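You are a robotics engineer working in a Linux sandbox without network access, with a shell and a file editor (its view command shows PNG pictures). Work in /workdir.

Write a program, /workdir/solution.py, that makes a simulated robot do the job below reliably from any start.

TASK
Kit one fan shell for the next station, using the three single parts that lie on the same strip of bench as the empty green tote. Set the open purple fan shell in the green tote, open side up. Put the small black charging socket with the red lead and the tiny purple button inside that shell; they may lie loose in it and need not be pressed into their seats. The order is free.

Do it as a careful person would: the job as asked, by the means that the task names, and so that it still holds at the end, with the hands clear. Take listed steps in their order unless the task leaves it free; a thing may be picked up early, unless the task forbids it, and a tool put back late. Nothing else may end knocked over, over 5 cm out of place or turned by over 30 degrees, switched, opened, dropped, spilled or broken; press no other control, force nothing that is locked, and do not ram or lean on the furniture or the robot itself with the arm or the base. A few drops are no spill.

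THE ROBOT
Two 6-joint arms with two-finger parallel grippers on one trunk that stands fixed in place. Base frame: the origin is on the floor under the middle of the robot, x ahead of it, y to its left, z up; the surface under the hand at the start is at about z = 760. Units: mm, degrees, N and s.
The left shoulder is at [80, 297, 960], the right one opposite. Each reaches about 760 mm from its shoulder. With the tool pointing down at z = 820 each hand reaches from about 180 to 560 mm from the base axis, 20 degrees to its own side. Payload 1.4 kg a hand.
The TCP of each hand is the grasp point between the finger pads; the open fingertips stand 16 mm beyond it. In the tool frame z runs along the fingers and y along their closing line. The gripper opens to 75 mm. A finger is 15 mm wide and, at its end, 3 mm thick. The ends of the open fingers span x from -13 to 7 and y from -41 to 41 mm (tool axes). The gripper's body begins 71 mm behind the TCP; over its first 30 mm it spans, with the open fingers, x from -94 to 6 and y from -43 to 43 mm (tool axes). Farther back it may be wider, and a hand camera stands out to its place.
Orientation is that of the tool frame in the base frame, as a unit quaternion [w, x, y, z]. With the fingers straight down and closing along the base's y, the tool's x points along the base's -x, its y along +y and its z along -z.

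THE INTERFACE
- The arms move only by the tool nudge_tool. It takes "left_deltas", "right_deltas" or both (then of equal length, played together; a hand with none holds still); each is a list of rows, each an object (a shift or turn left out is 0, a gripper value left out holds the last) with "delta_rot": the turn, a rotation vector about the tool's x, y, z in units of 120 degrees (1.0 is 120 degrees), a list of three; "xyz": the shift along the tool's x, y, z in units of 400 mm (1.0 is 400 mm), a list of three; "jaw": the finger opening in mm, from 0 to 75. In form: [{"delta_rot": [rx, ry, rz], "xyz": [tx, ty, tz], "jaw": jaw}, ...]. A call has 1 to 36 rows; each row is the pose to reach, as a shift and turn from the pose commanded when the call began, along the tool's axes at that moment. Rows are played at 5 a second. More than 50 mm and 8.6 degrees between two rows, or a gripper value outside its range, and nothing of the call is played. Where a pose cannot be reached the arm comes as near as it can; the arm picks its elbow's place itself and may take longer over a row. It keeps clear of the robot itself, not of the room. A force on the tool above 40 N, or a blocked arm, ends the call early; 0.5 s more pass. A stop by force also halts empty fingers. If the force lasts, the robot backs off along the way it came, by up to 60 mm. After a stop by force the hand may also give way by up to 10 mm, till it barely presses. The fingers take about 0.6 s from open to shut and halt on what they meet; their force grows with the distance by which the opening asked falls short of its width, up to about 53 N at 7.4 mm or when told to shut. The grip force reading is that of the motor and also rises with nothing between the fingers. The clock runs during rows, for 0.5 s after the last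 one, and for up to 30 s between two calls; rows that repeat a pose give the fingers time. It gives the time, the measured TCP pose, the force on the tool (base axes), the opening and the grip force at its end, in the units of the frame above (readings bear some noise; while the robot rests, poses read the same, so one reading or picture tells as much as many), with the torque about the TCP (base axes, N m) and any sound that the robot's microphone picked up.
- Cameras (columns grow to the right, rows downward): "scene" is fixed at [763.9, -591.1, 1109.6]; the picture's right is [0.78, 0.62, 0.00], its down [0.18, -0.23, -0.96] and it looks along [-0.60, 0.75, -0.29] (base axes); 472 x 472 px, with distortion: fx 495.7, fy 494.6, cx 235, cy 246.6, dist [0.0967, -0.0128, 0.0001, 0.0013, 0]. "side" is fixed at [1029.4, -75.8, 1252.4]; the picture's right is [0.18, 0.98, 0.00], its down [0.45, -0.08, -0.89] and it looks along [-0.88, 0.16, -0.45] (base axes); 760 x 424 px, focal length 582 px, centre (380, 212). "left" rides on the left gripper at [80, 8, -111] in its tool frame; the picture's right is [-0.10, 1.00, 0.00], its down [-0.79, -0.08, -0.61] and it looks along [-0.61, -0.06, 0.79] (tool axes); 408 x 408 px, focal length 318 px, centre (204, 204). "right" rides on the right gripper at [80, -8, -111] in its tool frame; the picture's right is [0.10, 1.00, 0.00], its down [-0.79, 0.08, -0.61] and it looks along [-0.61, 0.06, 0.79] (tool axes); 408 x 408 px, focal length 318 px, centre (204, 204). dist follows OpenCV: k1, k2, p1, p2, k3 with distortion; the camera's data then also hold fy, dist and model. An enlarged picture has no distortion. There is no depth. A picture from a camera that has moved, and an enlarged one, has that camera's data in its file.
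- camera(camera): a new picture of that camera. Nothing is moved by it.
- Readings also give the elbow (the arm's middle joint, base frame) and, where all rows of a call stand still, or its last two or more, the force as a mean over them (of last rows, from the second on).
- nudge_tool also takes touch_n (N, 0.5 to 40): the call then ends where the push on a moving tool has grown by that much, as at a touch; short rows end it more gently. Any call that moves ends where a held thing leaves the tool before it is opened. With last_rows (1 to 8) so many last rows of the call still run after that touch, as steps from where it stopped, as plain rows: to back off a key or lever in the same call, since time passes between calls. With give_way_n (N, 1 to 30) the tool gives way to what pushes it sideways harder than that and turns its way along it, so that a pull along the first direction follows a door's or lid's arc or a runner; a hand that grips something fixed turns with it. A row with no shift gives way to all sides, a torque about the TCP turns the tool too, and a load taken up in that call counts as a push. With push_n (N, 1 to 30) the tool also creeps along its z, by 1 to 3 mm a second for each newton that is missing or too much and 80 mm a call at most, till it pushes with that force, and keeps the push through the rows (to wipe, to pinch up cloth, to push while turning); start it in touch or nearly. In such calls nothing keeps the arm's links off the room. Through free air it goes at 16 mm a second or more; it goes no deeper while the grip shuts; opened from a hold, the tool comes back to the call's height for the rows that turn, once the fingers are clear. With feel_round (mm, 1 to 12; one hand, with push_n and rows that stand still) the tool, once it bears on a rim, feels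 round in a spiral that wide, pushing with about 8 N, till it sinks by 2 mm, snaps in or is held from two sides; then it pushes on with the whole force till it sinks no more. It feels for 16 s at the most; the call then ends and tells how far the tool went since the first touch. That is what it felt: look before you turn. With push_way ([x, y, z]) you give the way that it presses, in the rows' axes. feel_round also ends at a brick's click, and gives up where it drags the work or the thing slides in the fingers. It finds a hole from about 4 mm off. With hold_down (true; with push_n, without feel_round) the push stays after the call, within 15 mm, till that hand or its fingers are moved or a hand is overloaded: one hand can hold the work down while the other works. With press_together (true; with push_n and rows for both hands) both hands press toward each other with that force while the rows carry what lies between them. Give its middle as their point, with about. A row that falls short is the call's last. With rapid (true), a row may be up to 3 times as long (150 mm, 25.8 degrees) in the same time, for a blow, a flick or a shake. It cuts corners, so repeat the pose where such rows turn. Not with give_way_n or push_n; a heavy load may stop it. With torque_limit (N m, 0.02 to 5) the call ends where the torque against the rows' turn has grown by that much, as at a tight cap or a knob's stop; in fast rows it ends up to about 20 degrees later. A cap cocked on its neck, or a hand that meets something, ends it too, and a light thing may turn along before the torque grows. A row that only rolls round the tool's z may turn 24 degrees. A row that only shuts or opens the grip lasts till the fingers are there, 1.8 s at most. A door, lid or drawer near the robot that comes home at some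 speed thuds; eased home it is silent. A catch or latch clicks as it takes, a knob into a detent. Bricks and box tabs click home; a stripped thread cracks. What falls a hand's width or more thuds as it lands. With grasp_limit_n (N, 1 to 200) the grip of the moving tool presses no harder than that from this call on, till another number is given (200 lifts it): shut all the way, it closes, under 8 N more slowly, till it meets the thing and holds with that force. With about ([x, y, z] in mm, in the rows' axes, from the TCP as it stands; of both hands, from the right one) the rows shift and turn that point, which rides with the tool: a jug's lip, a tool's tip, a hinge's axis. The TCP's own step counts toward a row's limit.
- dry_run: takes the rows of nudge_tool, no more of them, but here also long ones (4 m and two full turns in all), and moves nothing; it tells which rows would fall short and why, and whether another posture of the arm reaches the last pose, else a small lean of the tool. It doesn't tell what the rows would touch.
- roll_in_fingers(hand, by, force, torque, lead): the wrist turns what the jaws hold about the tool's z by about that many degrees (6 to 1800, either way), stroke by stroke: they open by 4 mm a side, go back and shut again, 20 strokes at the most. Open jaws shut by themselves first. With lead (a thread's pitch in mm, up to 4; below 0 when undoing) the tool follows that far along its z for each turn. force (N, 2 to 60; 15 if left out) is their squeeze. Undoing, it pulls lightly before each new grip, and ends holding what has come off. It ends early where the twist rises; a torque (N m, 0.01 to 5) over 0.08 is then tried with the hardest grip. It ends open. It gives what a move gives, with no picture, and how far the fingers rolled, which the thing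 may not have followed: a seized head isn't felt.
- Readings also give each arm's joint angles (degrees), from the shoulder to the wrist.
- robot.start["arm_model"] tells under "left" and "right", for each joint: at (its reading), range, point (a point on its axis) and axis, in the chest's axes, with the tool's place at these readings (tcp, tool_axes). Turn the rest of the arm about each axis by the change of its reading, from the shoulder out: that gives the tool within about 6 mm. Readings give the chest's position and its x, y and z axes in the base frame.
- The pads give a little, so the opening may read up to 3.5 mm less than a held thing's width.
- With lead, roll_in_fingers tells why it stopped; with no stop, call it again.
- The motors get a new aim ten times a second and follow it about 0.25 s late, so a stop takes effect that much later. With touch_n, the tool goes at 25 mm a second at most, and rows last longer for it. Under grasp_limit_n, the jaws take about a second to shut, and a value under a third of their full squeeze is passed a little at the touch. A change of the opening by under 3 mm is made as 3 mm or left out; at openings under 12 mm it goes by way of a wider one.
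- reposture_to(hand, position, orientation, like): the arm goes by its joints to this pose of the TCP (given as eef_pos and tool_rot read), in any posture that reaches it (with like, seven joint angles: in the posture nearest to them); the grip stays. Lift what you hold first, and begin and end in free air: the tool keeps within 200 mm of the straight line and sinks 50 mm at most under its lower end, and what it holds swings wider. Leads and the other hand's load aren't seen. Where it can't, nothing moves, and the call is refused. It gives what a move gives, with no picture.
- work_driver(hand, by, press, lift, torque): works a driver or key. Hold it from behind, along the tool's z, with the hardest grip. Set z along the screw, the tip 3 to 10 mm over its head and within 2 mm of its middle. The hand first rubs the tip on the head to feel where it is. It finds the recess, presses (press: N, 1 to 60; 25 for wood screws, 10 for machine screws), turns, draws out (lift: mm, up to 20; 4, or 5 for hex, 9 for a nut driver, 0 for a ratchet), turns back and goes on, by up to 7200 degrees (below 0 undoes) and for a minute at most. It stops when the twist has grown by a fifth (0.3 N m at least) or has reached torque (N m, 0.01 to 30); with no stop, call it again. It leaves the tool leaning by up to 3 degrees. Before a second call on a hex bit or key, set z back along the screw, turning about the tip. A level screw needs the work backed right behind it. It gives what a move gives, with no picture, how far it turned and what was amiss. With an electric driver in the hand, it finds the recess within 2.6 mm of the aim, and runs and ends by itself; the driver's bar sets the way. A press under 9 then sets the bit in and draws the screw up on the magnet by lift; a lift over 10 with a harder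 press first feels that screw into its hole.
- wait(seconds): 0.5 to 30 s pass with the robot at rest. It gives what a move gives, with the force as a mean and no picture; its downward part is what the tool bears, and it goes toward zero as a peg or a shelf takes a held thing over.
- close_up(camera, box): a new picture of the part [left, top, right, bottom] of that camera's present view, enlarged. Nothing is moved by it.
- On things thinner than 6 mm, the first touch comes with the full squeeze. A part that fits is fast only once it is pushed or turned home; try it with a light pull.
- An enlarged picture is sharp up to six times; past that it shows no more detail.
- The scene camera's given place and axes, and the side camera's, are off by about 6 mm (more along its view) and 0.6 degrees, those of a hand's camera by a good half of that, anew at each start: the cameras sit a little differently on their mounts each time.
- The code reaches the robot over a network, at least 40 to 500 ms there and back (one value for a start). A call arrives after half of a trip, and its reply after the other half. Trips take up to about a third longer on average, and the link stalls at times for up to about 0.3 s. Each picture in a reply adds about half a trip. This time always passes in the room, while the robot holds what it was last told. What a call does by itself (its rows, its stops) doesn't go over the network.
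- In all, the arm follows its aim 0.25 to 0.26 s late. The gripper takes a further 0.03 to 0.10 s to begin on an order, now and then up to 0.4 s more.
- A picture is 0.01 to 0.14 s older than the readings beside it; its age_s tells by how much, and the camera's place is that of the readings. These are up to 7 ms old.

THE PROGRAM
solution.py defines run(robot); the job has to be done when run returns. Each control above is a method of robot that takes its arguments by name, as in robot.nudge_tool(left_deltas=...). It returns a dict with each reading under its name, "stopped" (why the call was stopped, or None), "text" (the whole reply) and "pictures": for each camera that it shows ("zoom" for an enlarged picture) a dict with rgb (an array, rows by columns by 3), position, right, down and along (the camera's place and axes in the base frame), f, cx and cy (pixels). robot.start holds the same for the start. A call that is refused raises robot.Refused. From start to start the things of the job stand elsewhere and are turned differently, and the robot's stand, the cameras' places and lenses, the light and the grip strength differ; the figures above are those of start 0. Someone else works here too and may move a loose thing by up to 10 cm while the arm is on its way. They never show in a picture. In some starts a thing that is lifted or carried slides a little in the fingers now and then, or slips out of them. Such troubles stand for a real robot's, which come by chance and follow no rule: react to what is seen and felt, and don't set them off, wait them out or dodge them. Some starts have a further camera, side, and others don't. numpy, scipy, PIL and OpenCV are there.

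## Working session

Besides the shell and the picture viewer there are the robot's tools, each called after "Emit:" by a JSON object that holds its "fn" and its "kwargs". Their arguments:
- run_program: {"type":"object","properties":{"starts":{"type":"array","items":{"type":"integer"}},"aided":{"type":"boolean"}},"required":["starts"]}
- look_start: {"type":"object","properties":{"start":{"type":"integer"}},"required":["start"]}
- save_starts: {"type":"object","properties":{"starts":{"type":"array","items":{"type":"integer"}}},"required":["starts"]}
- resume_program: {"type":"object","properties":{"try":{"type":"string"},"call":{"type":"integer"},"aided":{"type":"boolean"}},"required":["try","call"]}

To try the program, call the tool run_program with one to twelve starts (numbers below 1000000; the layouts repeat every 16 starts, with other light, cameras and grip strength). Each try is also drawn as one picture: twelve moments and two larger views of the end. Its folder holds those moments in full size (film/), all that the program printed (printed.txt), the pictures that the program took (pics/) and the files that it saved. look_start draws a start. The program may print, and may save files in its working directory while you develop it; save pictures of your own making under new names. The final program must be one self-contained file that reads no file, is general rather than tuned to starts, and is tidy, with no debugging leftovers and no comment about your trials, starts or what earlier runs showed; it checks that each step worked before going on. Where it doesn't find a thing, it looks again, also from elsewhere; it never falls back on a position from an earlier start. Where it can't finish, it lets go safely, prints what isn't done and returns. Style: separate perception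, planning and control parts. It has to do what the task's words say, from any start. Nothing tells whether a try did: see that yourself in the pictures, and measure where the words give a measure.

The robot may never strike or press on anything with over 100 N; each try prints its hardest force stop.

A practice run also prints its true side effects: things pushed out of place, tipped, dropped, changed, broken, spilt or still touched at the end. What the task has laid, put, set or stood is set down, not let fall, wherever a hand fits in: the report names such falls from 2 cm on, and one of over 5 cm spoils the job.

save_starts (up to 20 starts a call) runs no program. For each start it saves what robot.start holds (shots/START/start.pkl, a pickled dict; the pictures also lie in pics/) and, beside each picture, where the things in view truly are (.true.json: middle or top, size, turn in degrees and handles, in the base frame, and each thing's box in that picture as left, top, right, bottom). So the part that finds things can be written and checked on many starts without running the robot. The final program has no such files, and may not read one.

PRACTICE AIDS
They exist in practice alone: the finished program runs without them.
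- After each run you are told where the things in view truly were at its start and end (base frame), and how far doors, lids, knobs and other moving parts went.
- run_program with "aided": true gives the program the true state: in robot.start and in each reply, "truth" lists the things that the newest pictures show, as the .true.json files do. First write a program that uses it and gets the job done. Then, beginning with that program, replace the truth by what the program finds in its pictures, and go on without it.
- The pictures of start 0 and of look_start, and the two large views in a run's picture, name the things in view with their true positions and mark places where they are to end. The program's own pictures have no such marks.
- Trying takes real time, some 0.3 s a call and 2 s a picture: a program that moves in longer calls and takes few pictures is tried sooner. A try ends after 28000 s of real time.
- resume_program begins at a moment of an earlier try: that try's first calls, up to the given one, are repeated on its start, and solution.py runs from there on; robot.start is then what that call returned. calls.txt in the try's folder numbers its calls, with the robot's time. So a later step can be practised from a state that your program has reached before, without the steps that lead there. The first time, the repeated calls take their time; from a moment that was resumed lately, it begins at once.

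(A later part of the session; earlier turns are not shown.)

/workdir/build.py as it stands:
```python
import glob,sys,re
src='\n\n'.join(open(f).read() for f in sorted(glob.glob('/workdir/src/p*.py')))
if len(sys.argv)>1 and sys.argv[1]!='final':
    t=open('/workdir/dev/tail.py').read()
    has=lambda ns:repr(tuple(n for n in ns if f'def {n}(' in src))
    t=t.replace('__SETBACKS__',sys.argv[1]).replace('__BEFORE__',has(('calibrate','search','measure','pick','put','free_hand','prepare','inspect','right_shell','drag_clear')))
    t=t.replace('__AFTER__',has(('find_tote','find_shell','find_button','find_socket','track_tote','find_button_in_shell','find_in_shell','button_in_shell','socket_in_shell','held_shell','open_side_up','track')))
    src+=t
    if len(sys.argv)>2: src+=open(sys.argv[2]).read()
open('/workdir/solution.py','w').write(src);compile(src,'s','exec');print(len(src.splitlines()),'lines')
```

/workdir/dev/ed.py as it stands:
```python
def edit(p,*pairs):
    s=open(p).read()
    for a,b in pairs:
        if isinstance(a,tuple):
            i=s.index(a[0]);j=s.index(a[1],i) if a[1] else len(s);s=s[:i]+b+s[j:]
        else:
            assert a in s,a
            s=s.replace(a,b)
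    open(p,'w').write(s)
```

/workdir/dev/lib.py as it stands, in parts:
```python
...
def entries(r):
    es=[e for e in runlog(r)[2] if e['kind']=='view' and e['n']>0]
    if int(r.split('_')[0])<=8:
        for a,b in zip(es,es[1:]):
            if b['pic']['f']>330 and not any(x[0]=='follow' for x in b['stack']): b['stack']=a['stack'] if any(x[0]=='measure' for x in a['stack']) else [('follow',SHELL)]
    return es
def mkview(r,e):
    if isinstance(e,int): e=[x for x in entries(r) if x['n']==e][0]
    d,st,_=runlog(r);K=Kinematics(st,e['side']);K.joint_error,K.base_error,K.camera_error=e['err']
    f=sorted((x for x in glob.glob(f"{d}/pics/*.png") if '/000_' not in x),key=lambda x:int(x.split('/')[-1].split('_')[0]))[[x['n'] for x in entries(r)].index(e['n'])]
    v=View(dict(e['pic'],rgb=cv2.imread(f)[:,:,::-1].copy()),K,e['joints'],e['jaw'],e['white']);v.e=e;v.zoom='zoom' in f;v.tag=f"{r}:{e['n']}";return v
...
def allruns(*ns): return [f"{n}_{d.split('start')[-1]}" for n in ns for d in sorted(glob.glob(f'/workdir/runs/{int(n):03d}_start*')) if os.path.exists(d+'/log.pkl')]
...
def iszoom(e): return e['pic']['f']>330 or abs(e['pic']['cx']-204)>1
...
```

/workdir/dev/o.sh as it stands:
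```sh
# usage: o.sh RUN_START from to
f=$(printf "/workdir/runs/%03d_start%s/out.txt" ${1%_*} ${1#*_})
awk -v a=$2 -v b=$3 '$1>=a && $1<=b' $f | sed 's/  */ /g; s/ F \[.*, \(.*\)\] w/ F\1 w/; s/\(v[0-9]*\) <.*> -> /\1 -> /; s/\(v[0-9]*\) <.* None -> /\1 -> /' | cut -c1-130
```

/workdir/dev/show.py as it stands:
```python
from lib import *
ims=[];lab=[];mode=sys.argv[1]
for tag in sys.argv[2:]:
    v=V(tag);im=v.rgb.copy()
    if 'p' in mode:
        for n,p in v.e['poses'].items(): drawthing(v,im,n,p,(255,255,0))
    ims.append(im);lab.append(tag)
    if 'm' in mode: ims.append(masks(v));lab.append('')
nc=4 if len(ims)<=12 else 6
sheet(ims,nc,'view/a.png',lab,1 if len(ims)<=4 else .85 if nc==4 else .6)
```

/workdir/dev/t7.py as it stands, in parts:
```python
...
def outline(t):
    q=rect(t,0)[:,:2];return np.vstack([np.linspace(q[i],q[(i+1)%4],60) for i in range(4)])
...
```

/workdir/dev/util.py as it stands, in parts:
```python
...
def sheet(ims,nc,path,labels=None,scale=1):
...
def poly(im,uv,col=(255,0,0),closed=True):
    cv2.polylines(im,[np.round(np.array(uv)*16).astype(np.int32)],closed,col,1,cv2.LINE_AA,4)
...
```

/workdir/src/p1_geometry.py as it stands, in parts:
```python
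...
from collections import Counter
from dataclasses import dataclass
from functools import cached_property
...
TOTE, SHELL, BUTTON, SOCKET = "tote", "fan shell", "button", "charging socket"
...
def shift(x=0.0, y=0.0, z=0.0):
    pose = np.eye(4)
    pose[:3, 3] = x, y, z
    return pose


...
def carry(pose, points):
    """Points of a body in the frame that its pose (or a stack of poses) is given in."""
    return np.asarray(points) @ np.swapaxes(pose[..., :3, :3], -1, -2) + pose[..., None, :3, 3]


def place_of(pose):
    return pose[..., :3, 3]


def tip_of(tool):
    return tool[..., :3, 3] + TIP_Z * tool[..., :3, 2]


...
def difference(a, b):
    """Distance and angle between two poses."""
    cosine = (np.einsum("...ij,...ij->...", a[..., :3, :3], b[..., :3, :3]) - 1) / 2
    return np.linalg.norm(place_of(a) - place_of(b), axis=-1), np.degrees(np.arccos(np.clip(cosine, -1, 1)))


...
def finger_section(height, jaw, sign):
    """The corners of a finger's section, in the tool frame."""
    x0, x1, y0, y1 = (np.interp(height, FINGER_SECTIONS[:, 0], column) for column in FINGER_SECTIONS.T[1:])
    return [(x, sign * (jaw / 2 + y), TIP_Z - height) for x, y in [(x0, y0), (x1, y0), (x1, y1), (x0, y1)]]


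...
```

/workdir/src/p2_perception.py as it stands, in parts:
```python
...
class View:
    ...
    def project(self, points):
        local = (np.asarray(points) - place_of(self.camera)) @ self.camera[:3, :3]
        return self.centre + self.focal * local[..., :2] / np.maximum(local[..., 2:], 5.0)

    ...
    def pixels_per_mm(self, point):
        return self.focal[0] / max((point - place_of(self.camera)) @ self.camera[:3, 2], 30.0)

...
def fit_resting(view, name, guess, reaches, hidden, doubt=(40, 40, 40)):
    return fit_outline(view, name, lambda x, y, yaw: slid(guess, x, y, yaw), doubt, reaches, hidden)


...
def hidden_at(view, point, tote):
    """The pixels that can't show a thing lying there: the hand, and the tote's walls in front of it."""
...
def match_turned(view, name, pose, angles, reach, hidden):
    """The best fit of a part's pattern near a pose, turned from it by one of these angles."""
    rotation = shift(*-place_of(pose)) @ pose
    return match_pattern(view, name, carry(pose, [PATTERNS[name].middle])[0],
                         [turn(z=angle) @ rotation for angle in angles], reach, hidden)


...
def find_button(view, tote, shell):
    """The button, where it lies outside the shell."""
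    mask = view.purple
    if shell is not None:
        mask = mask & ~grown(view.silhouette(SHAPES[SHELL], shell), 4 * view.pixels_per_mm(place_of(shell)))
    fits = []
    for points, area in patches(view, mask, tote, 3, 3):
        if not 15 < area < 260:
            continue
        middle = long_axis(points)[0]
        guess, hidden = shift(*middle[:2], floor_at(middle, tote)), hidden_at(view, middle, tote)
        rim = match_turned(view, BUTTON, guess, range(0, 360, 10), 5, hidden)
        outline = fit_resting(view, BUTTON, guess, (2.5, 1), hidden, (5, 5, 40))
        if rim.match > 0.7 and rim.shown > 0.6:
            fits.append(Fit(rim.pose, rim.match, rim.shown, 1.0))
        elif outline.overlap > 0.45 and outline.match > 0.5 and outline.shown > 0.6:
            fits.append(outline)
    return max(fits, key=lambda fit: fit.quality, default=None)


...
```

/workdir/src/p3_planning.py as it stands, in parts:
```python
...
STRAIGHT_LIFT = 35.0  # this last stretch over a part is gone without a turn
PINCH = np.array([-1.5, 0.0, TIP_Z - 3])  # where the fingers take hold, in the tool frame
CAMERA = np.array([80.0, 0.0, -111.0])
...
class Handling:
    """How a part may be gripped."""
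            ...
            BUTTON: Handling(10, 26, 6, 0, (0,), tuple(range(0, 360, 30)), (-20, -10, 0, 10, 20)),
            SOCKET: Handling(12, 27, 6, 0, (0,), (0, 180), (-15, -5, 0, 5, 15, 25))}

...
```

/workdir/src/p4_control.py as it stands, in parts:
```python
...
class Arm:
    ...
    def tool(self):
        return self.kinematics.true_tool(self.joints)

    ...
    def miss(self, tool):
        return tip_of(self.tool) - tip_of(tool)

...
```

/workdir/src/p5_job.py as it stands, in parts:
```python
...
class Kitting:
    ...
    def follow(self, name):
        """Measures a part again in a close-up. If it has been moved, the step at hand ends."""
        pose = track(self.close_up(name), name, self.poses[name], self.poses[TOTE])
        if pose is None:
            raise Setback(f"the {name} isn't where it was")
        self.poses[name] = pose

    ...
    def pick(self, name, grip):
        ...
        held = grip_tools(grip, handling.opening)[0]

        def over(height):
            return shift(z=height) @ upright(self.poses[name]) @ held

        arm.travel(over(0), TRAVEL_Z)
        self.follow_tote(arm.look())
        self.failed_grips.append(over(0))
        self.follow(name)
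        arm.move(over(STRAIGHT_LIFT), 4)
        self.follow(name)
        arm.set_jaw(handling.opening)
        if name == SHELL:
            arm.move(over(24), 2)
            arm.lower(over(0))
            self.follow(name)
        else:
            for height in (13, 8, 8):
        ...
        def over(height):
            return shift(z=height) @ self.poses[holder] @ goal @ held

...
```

View /workdir/runs/012_start8/film.png

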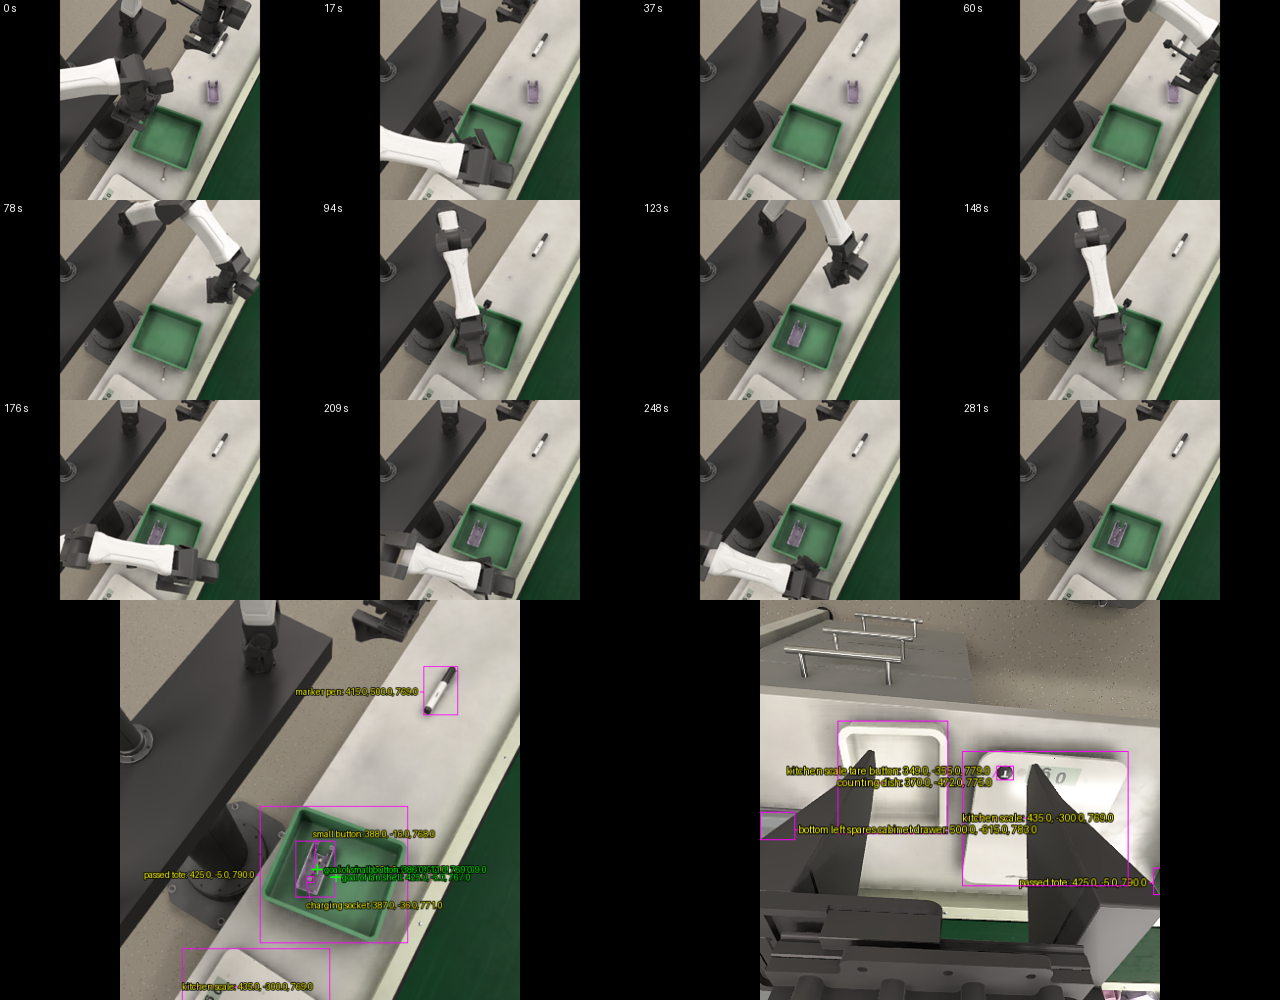

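```bash
cd /workdir && bash dev/o.sh 12_8 175 262 | grep -v ' g ' ; python dev/show.py pm 12_3:86 12_8:134
```

```text
 176.2 track_tote v110 -> <[424.9, -2.9, 760.0] y10 t0>
 176.2 find_socket v110 -> Fit(<[489.9, -139.2, 760.0] y131 t0> m0.85 o0.00 s1.00)
 176.2 find_socket v111 -> Fit(<[490.2, -139.1, 760.0] y132 t0> m0.87 o0.00 s1.00)
 176.2 choose_grip -> [0.0, 0.0, 0.0, 15.0, -4.0]
 176.2 >> pick charging socket [0.0, 0.0, 0.0, 15.0, -4.0]
 182.5 track_tote v113 -> <[424.9, -2.9, 760.0] y10 t0>
 182.5 track v114 charging socket <[490.2, -139.1, 760.0] y132 t0> <[424.9, -2.9, 760.0] y10 t0> -> <[495.2, -141.5, 760.0] y130 t
 184.7 track v116 charging socket <[495.2, -141.5, 760.0] y130 t0> <[424.9, -2.9, 760.0] y10 t0> -> <[495.0, -143.2, 760.0] y129 t
 187.9 jaw 117 27 -> 26.9 0.1
 199.2 touch_down right <[497.2, -147.2, 777.1] y-50 t16> -> 0.21
 199.2 track v126 charging socket <[495.0, -143.2, 760.0] y129 t0> <[424.9, -2.9, 760.0] y10 t0> -> <[496.7, -145.0, 760.0] y130 t
 209.2 touch_down right <[499.1, -149.0, 777.1] y-49 t16> -> -1.35
 209.2 track v134 charging socket <[496.7, -145.0, 760.0] y130 t0> <[424.9, -2.9, 760.0] y10 t0> -> <[495.0, -143.7, 760.0] y129 t
 211.6 TRUE charging socket ([484.0, -137.0, 764.0], 87.0, 104)
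 211.6 jaw 135 0 -> 0.0 8.7
 212.9 jaw 136 27 -> 26.9 0.0
 212.9 !! SETBACK 136 the fingers missed the charging socket
 212.9 >> free_hand 
 217.6 jaw 139 75.0 -> 74.9 0.0
 217.6 >> prepare charging socket
 217.6 >> measure charging socket
 222.5 track_tote v141 -> <[424.9, -2.9, 760.0] y10 t0>
 222.5 find_socket v141 -> Fit(<[485.3, -131.2, 760.0] y87 t0> m0.79 o0.00 s1.00)
 222.5 find_socket v142 -> Fit(<[485.8, -131.4, 760.0] y88 t0> m0.85 o0.00 s1.00)
 222.5 choose_grip -> [0.0, 0.0, 0.0, 25.0, 0.0]
 222.5 >> pick charging socket [0.0, 0.0, 0.0, 25.0, 0.0]
 227.6 track_tote v144 -> <[428.9, 1.6, 760.0] y11 t0>
 227.6 track v145 charging socket <[485.8, -131.4, 760.0] y88 t0> <[428.9, 1.6, 760.0] y11 t0> -> <[488.0, -133.4, 760.0] y87 t0>
 229.8 track v147 charging socket <[488.0, -133.4, 760.0] y87 t0> <[428.9, 1.6, 760.0] y11 t0> -> <[486.8, -136.4, 760.0] y88 t0>
 233.3 jaw 148 27 -> 26.9 0.0
 244.6 touch_down right <[486.6, -142.8, 776.1] y-92 t25> -> 0.57
 244.6 track v157 charging socket <[486.8, -136.4, 760.0] y88 t0> <[428.9, 1.6, 760.0] y11 t0> -> <[486.0, -136.9, 760.0] y87 t0>
 246.6 TRUE charging socket ([485.0, -136.0, 764.0], 75.0, 99)
 246.6 jaw 158 0 -> 11.0 17.4
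 246.6 >> put charging socket [0.0, 0.0, 0.0, 25.0, 0.0]
 248.3 TRUE charging socket ([485.0, -137.0, 795.0], 74.0, 99)
 250.0 TRUE charging socket ([484.0, -137.0, 843.0], 74.0, 99)
 252.2 TRUE charging socket ([388.0, -44.0, 845.0], 102.0, 114)
 252.2 TRUE charging socket ([387.0, -44.0, 844.0], 102.0, 114)
 252.2 track_tote v162 -> <[428.9, 1.6, 760.0] y11 t0>
 252.2 track v163 fan shell <[385.0, -12.2, 763.0] y100 t0> <[428.9, 1.6, 760.0] y11 t0> -> <[385.5, -3.2, 763.0] y100 t0>
 254.3 TRUE charging socket ([389.0, -35.0, 806.0], 102.0, 114)
 254.3 track v165 fan shell <[385.5, -3.2, 763.0] y100 t0> <[428.9, 1.6, 760.0] y11 t0> -> <[385.5, -4.7, 763.0] y100 t0>
 256.1 TRUE charging socket ([388.0, -36.0, 798.0], 102.0, 115)
 257.5 TRUE charging socket ([388.0, -34.0, 796.0], 103.0, 114)
 258.9 TRUE charging socket ([387.0, -35.0, 775.0], 103.0, 114)
 260.4 TRUE charging socket ([387.0, -35.0, 773.0], 102.0, 114)
 260.4 TRUE small button ([386.0, -20.0, 768.0], -170.0, 0)
 261.9 TRUE fan shell ([386.0, -11.0, 777.0], 100.0, 0)
 261.9 TRUE charging socket ([388.0, -34.0, 771.0], 103.0, 114)
 261.9 TRUE small button ([388.0, -16.0, 768.0], -170.0, 0)
```

View /workdir/view/a.png

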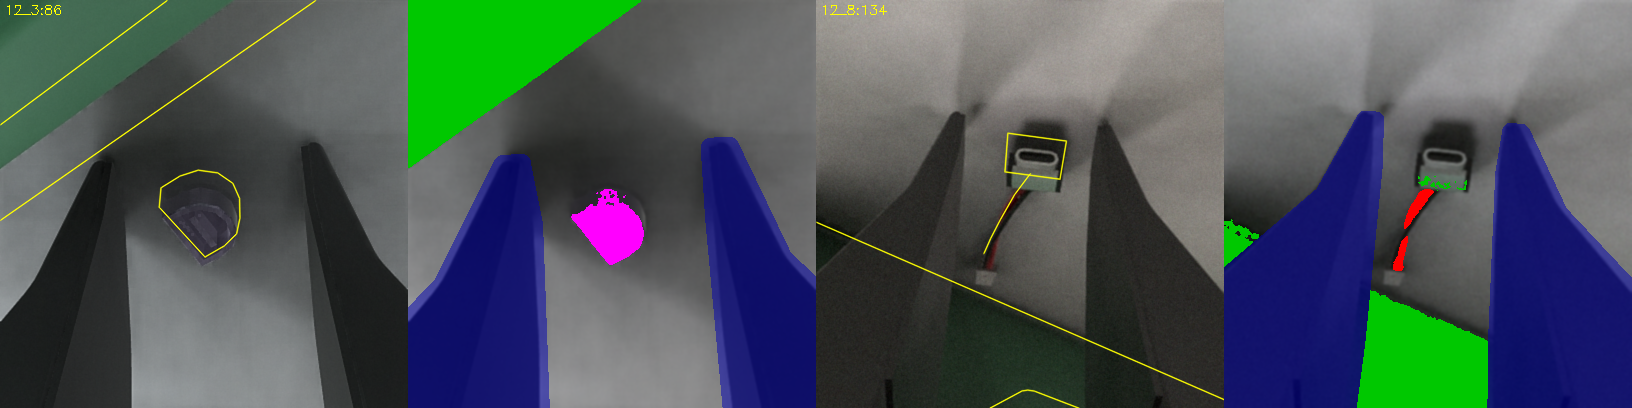

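```bash
cd /workdir && cat > dev/t15.py <<'EOF'
from lib import *
ims=[];lab=[]
for r in allruns(*map(int,sys.argv[1:])):
    es=entries(r)
    picks=[e for e in es if ('pick',SOCKET) in e['stack'] and e['jaw']<40]
    puts=[e for e in es if ('put',SOCKET) in e['stack'] and iszoom(e)][:1]
    for e in picks[-2 if r=='12_8' else -1:]+puts:
        v=mkview(r,e);im=v.rgb.copy()
        c=v.project(carry(v.tool,[PINCH]))[0];h=16*v.pixels_per_mm(tip_of(v.tool))
        M=np.array([[150/h,0,150-c[0]*150/h],[0,150/h,150-c[1]*150/h]])
        im=cv2.warpAffine(im,M,(300,300),flags=cv2.INTER_CUBIC);im=(255*(im/255.)**0.6).astype(np.uint8)
        for s in(1,-1):
            p=v.project(carry(v.tool,[finger_section(8,v.jaw,s)[0],finger_section(0,v.jaw,s)[0],finger_section(0,v.jaw,s)[1],finger_section(8,v.jaw,s)[1]]))
            poly(im,p@M[:,:2].T+M[:,2],(255,255,0))
        ims.append(im);lab.append(v.tag)
sheet(ims,5,'view/a.png',lab,1)
EOF
python dev/t15.py 12; grep -h ">> pick charg" runs/012*/out.txt
```

```text
(no output)
```

View /workdir/view/a.png

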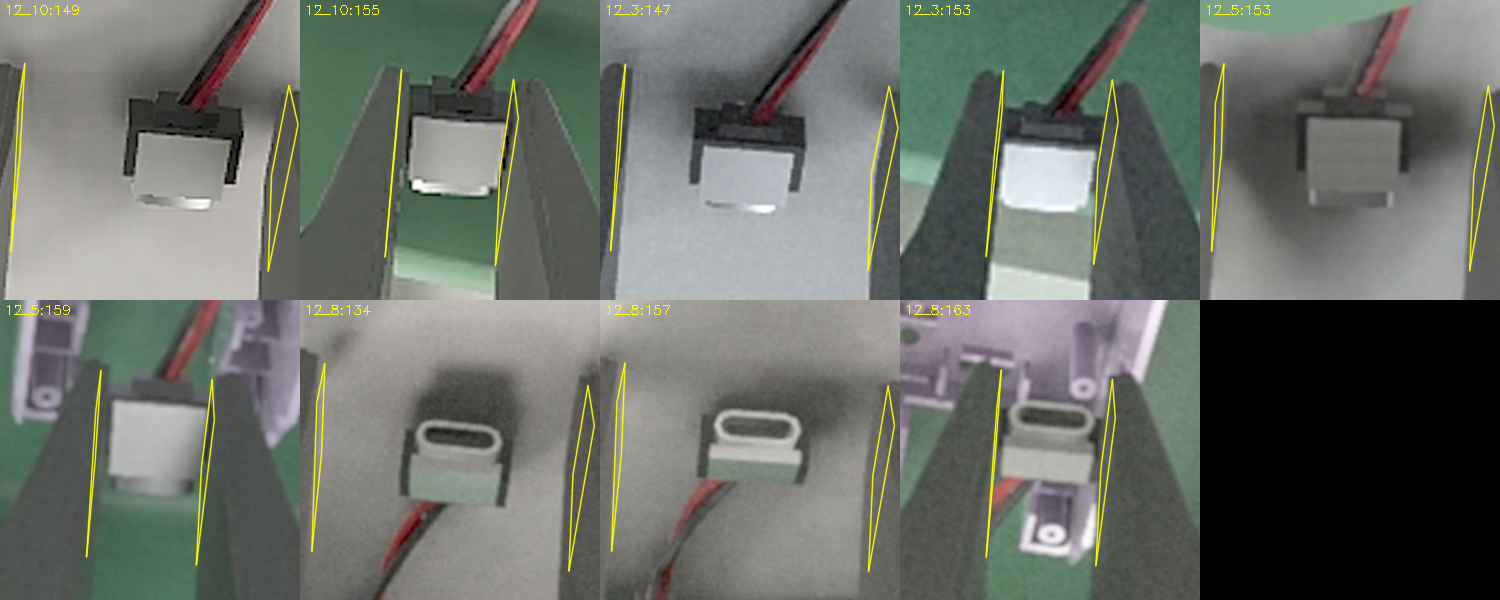

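```bash
cd /workdir && cat > dev/t16.py <<'EOF'
from lib import *
for r in allruns(*map(int,sys.argv[1:])):
    out=[]
    for e in entries(r):
        if ('pick',BUTTON) in e['stack'] and iszoom(e):
            v=mkview(r,e);p=e['poses'][BUTTON];tote=e['poses'][TOTE];hid=hidden_at(v,place_of(p),tote)
            a=match_turned(v,BUTTON,p,(-8,0,8),18,hid);b=match_turned(v,BUTTON,p,range(0,360,10),5,hid);c=fit_resting(v,BUTTON,shift(*place_of(b.pose)),(2.5,1),hid,(5,5,40));d=fit_resting(v,BUTTON,b.pose,(2.5,1),hid,(5,5,40))
            out.append(f"{e['n']}: {a.match:.2f} {b.match:.2f} d{difference(a.pose,d.pose)[0]:.1f} m{c.match:.2f} o{c.overlap:.2f} |")
    print(r,*out)
EOF
python dev/t16.py 8 12
```

```text
8_2 82: 0.88 0.88 d0.2 m0.29 o0.73 | 86: 0.86 0.86 d0.2 m0.44 o0.72 |
8_3 72: 0.88 0.86 d0.6 m0.48 o0.70 | 74: 0.79 0.79 d0.9 m0.37 o0.72 |
8_4 66: 0.83 0.83 d0.5 m0.67 o0.86 | 68: 0.78 0.78 d0.4 m0.64 o0.85 |
8_5 64: 0.83 0.83 d0.3 m0.22 o0.36 | 71: 0.83 0.83 d0.1 m0.39 o0.80 | 73: 0.75 0.75 d0.5 m0.43 o0.80 | 111: 0.84 0.84 d0.2 m0.38 o0.81 | 113: 0.80 0.80 d0.3 m0.43 o0.82 |
8_6 68: 0.77 0.32 d1.0 m0.30 o0.76 | 70: 0.84 0.84 d0.7 m0.35 o0.49 |
8_7 68: 0.85 0.08 d7.9 m0.00 o0.10 | 70: 0.82 0.82 d0.4 m0.47 o0.71 | 91: 0.85 0.85 d0.4 m0.52 o0.78 | 94: 0.84 0.84 d0.3 m0.49 o0.75 | 130: 0.83 0.83 d0.3 m0.43 o0.74 | 132: 0.82 0.82 d0.3 m0.49 o0.77 |
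8_8 67: 0.86 0.86 d0.2 m0.30 o0.76 | 70: 0.81 0.81 d0.4 m0.34 o0.76 |
8_9 78: 0.86 0.86 d0.2 m0.79 o0.88 | 80: 0.79 0.79 d0.4 m0.70 o0.87 |
12_10 83: 0.85 0.85 d0.3 m0.31 o0.75 | 85: 0.77 0.77 d0.5 m0.38 o0.73 | 97: 0.58 0.58 d0.5 m0.37 o0.78 | 107: 0.54 0.54 d0.5 m0.40 o0.78 |
12_3 74: 0.81 0.80 d0.4 m0.45 o0.74 | 76: 0.79 0.79 d0.8 m0.35 o0.75 | 86: 0.42 0.43 d0.9 m0.41 o0.64 | 95: 0.81 0.80 d0.5 m0.34 o0.75 | 97: 0.85 0.85 d0.8 m0.33 o0.71 | 106: 0.60 0.59 d0.7 m0.34 o0.75 |
12_5 76: 0.85 0.85 d0.4 m0.37 o0.80 | 78: 0.77 0.77 d0.5 m0.41 o0.80 | 91: 0.56 0.56 d0.6 m0.39 o0.77 |
12_8 70: 0.85 0.85 d0.3 m0.34 o0.76 | 72: 0.80 0.80 d0.4 m0.31 o0.78 | 82: 0.72 0.72 d0.5 m0.40 o0.78 |
```

```bash
cd /workdir && python - <<'EOF'
import sys;sys.path.insert(0,'dev')
from ed import edit
edit('src/p1_geometry.py',("from dataclasses import","from contextlib import suppress\nfrom dataclasses import"))
edit('src/p2_perception.py',("outline.overlap > 0.45 and outline.match > 0.5 and","outline.overlap > 0.45 and outline.quality > 0.95 and"))
edit('src/p3_planning.py',("PINCH = np.array([-1.5,","PINCH = np.array([-0.5,"),("Handling(12, 27, 6, 0, (0,),","Handling(12, 27, 6, 0, (1.5,),"))
edit('src/p5_job.py',("""                self.follow(name)
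                if np.all(np.abs(arm.miss(over(0)) @ arm.tool[:3, :2]) < (2.5, 3.5)):""","""                with suppress(Setback):  # the hand's shadow may hide it now
                    self.follow(name)
                if np.all(np.abs(arm.miss(over(0)) @ arm.tool[:3, :2]) < (2, 3.5)):"""))
EOF
cat > dev/sb.sh <<'EOF'
# usage: sb.sh RUN [before] [after]: the log round each setback
for d in /workdir/runs/$(printf %03d $1)_start${4:-*}; do
  grep -q SETBACK $d/out.txt && echo "== ${d##*/}" && grep -B${2:-4} -A${3:-0} -E "SETBACK|SOUND" $d/out.txt | sed 's/  */ /g; s/ F \[.*, \(.*\)\] w/ F\1 w/; s/\(v[0-9]*\) \(.*\)<.*> -> /\1 \2 -> /' | cut -c1-140
done
EOF
python build.py 6
```

```text
1590 lines
```

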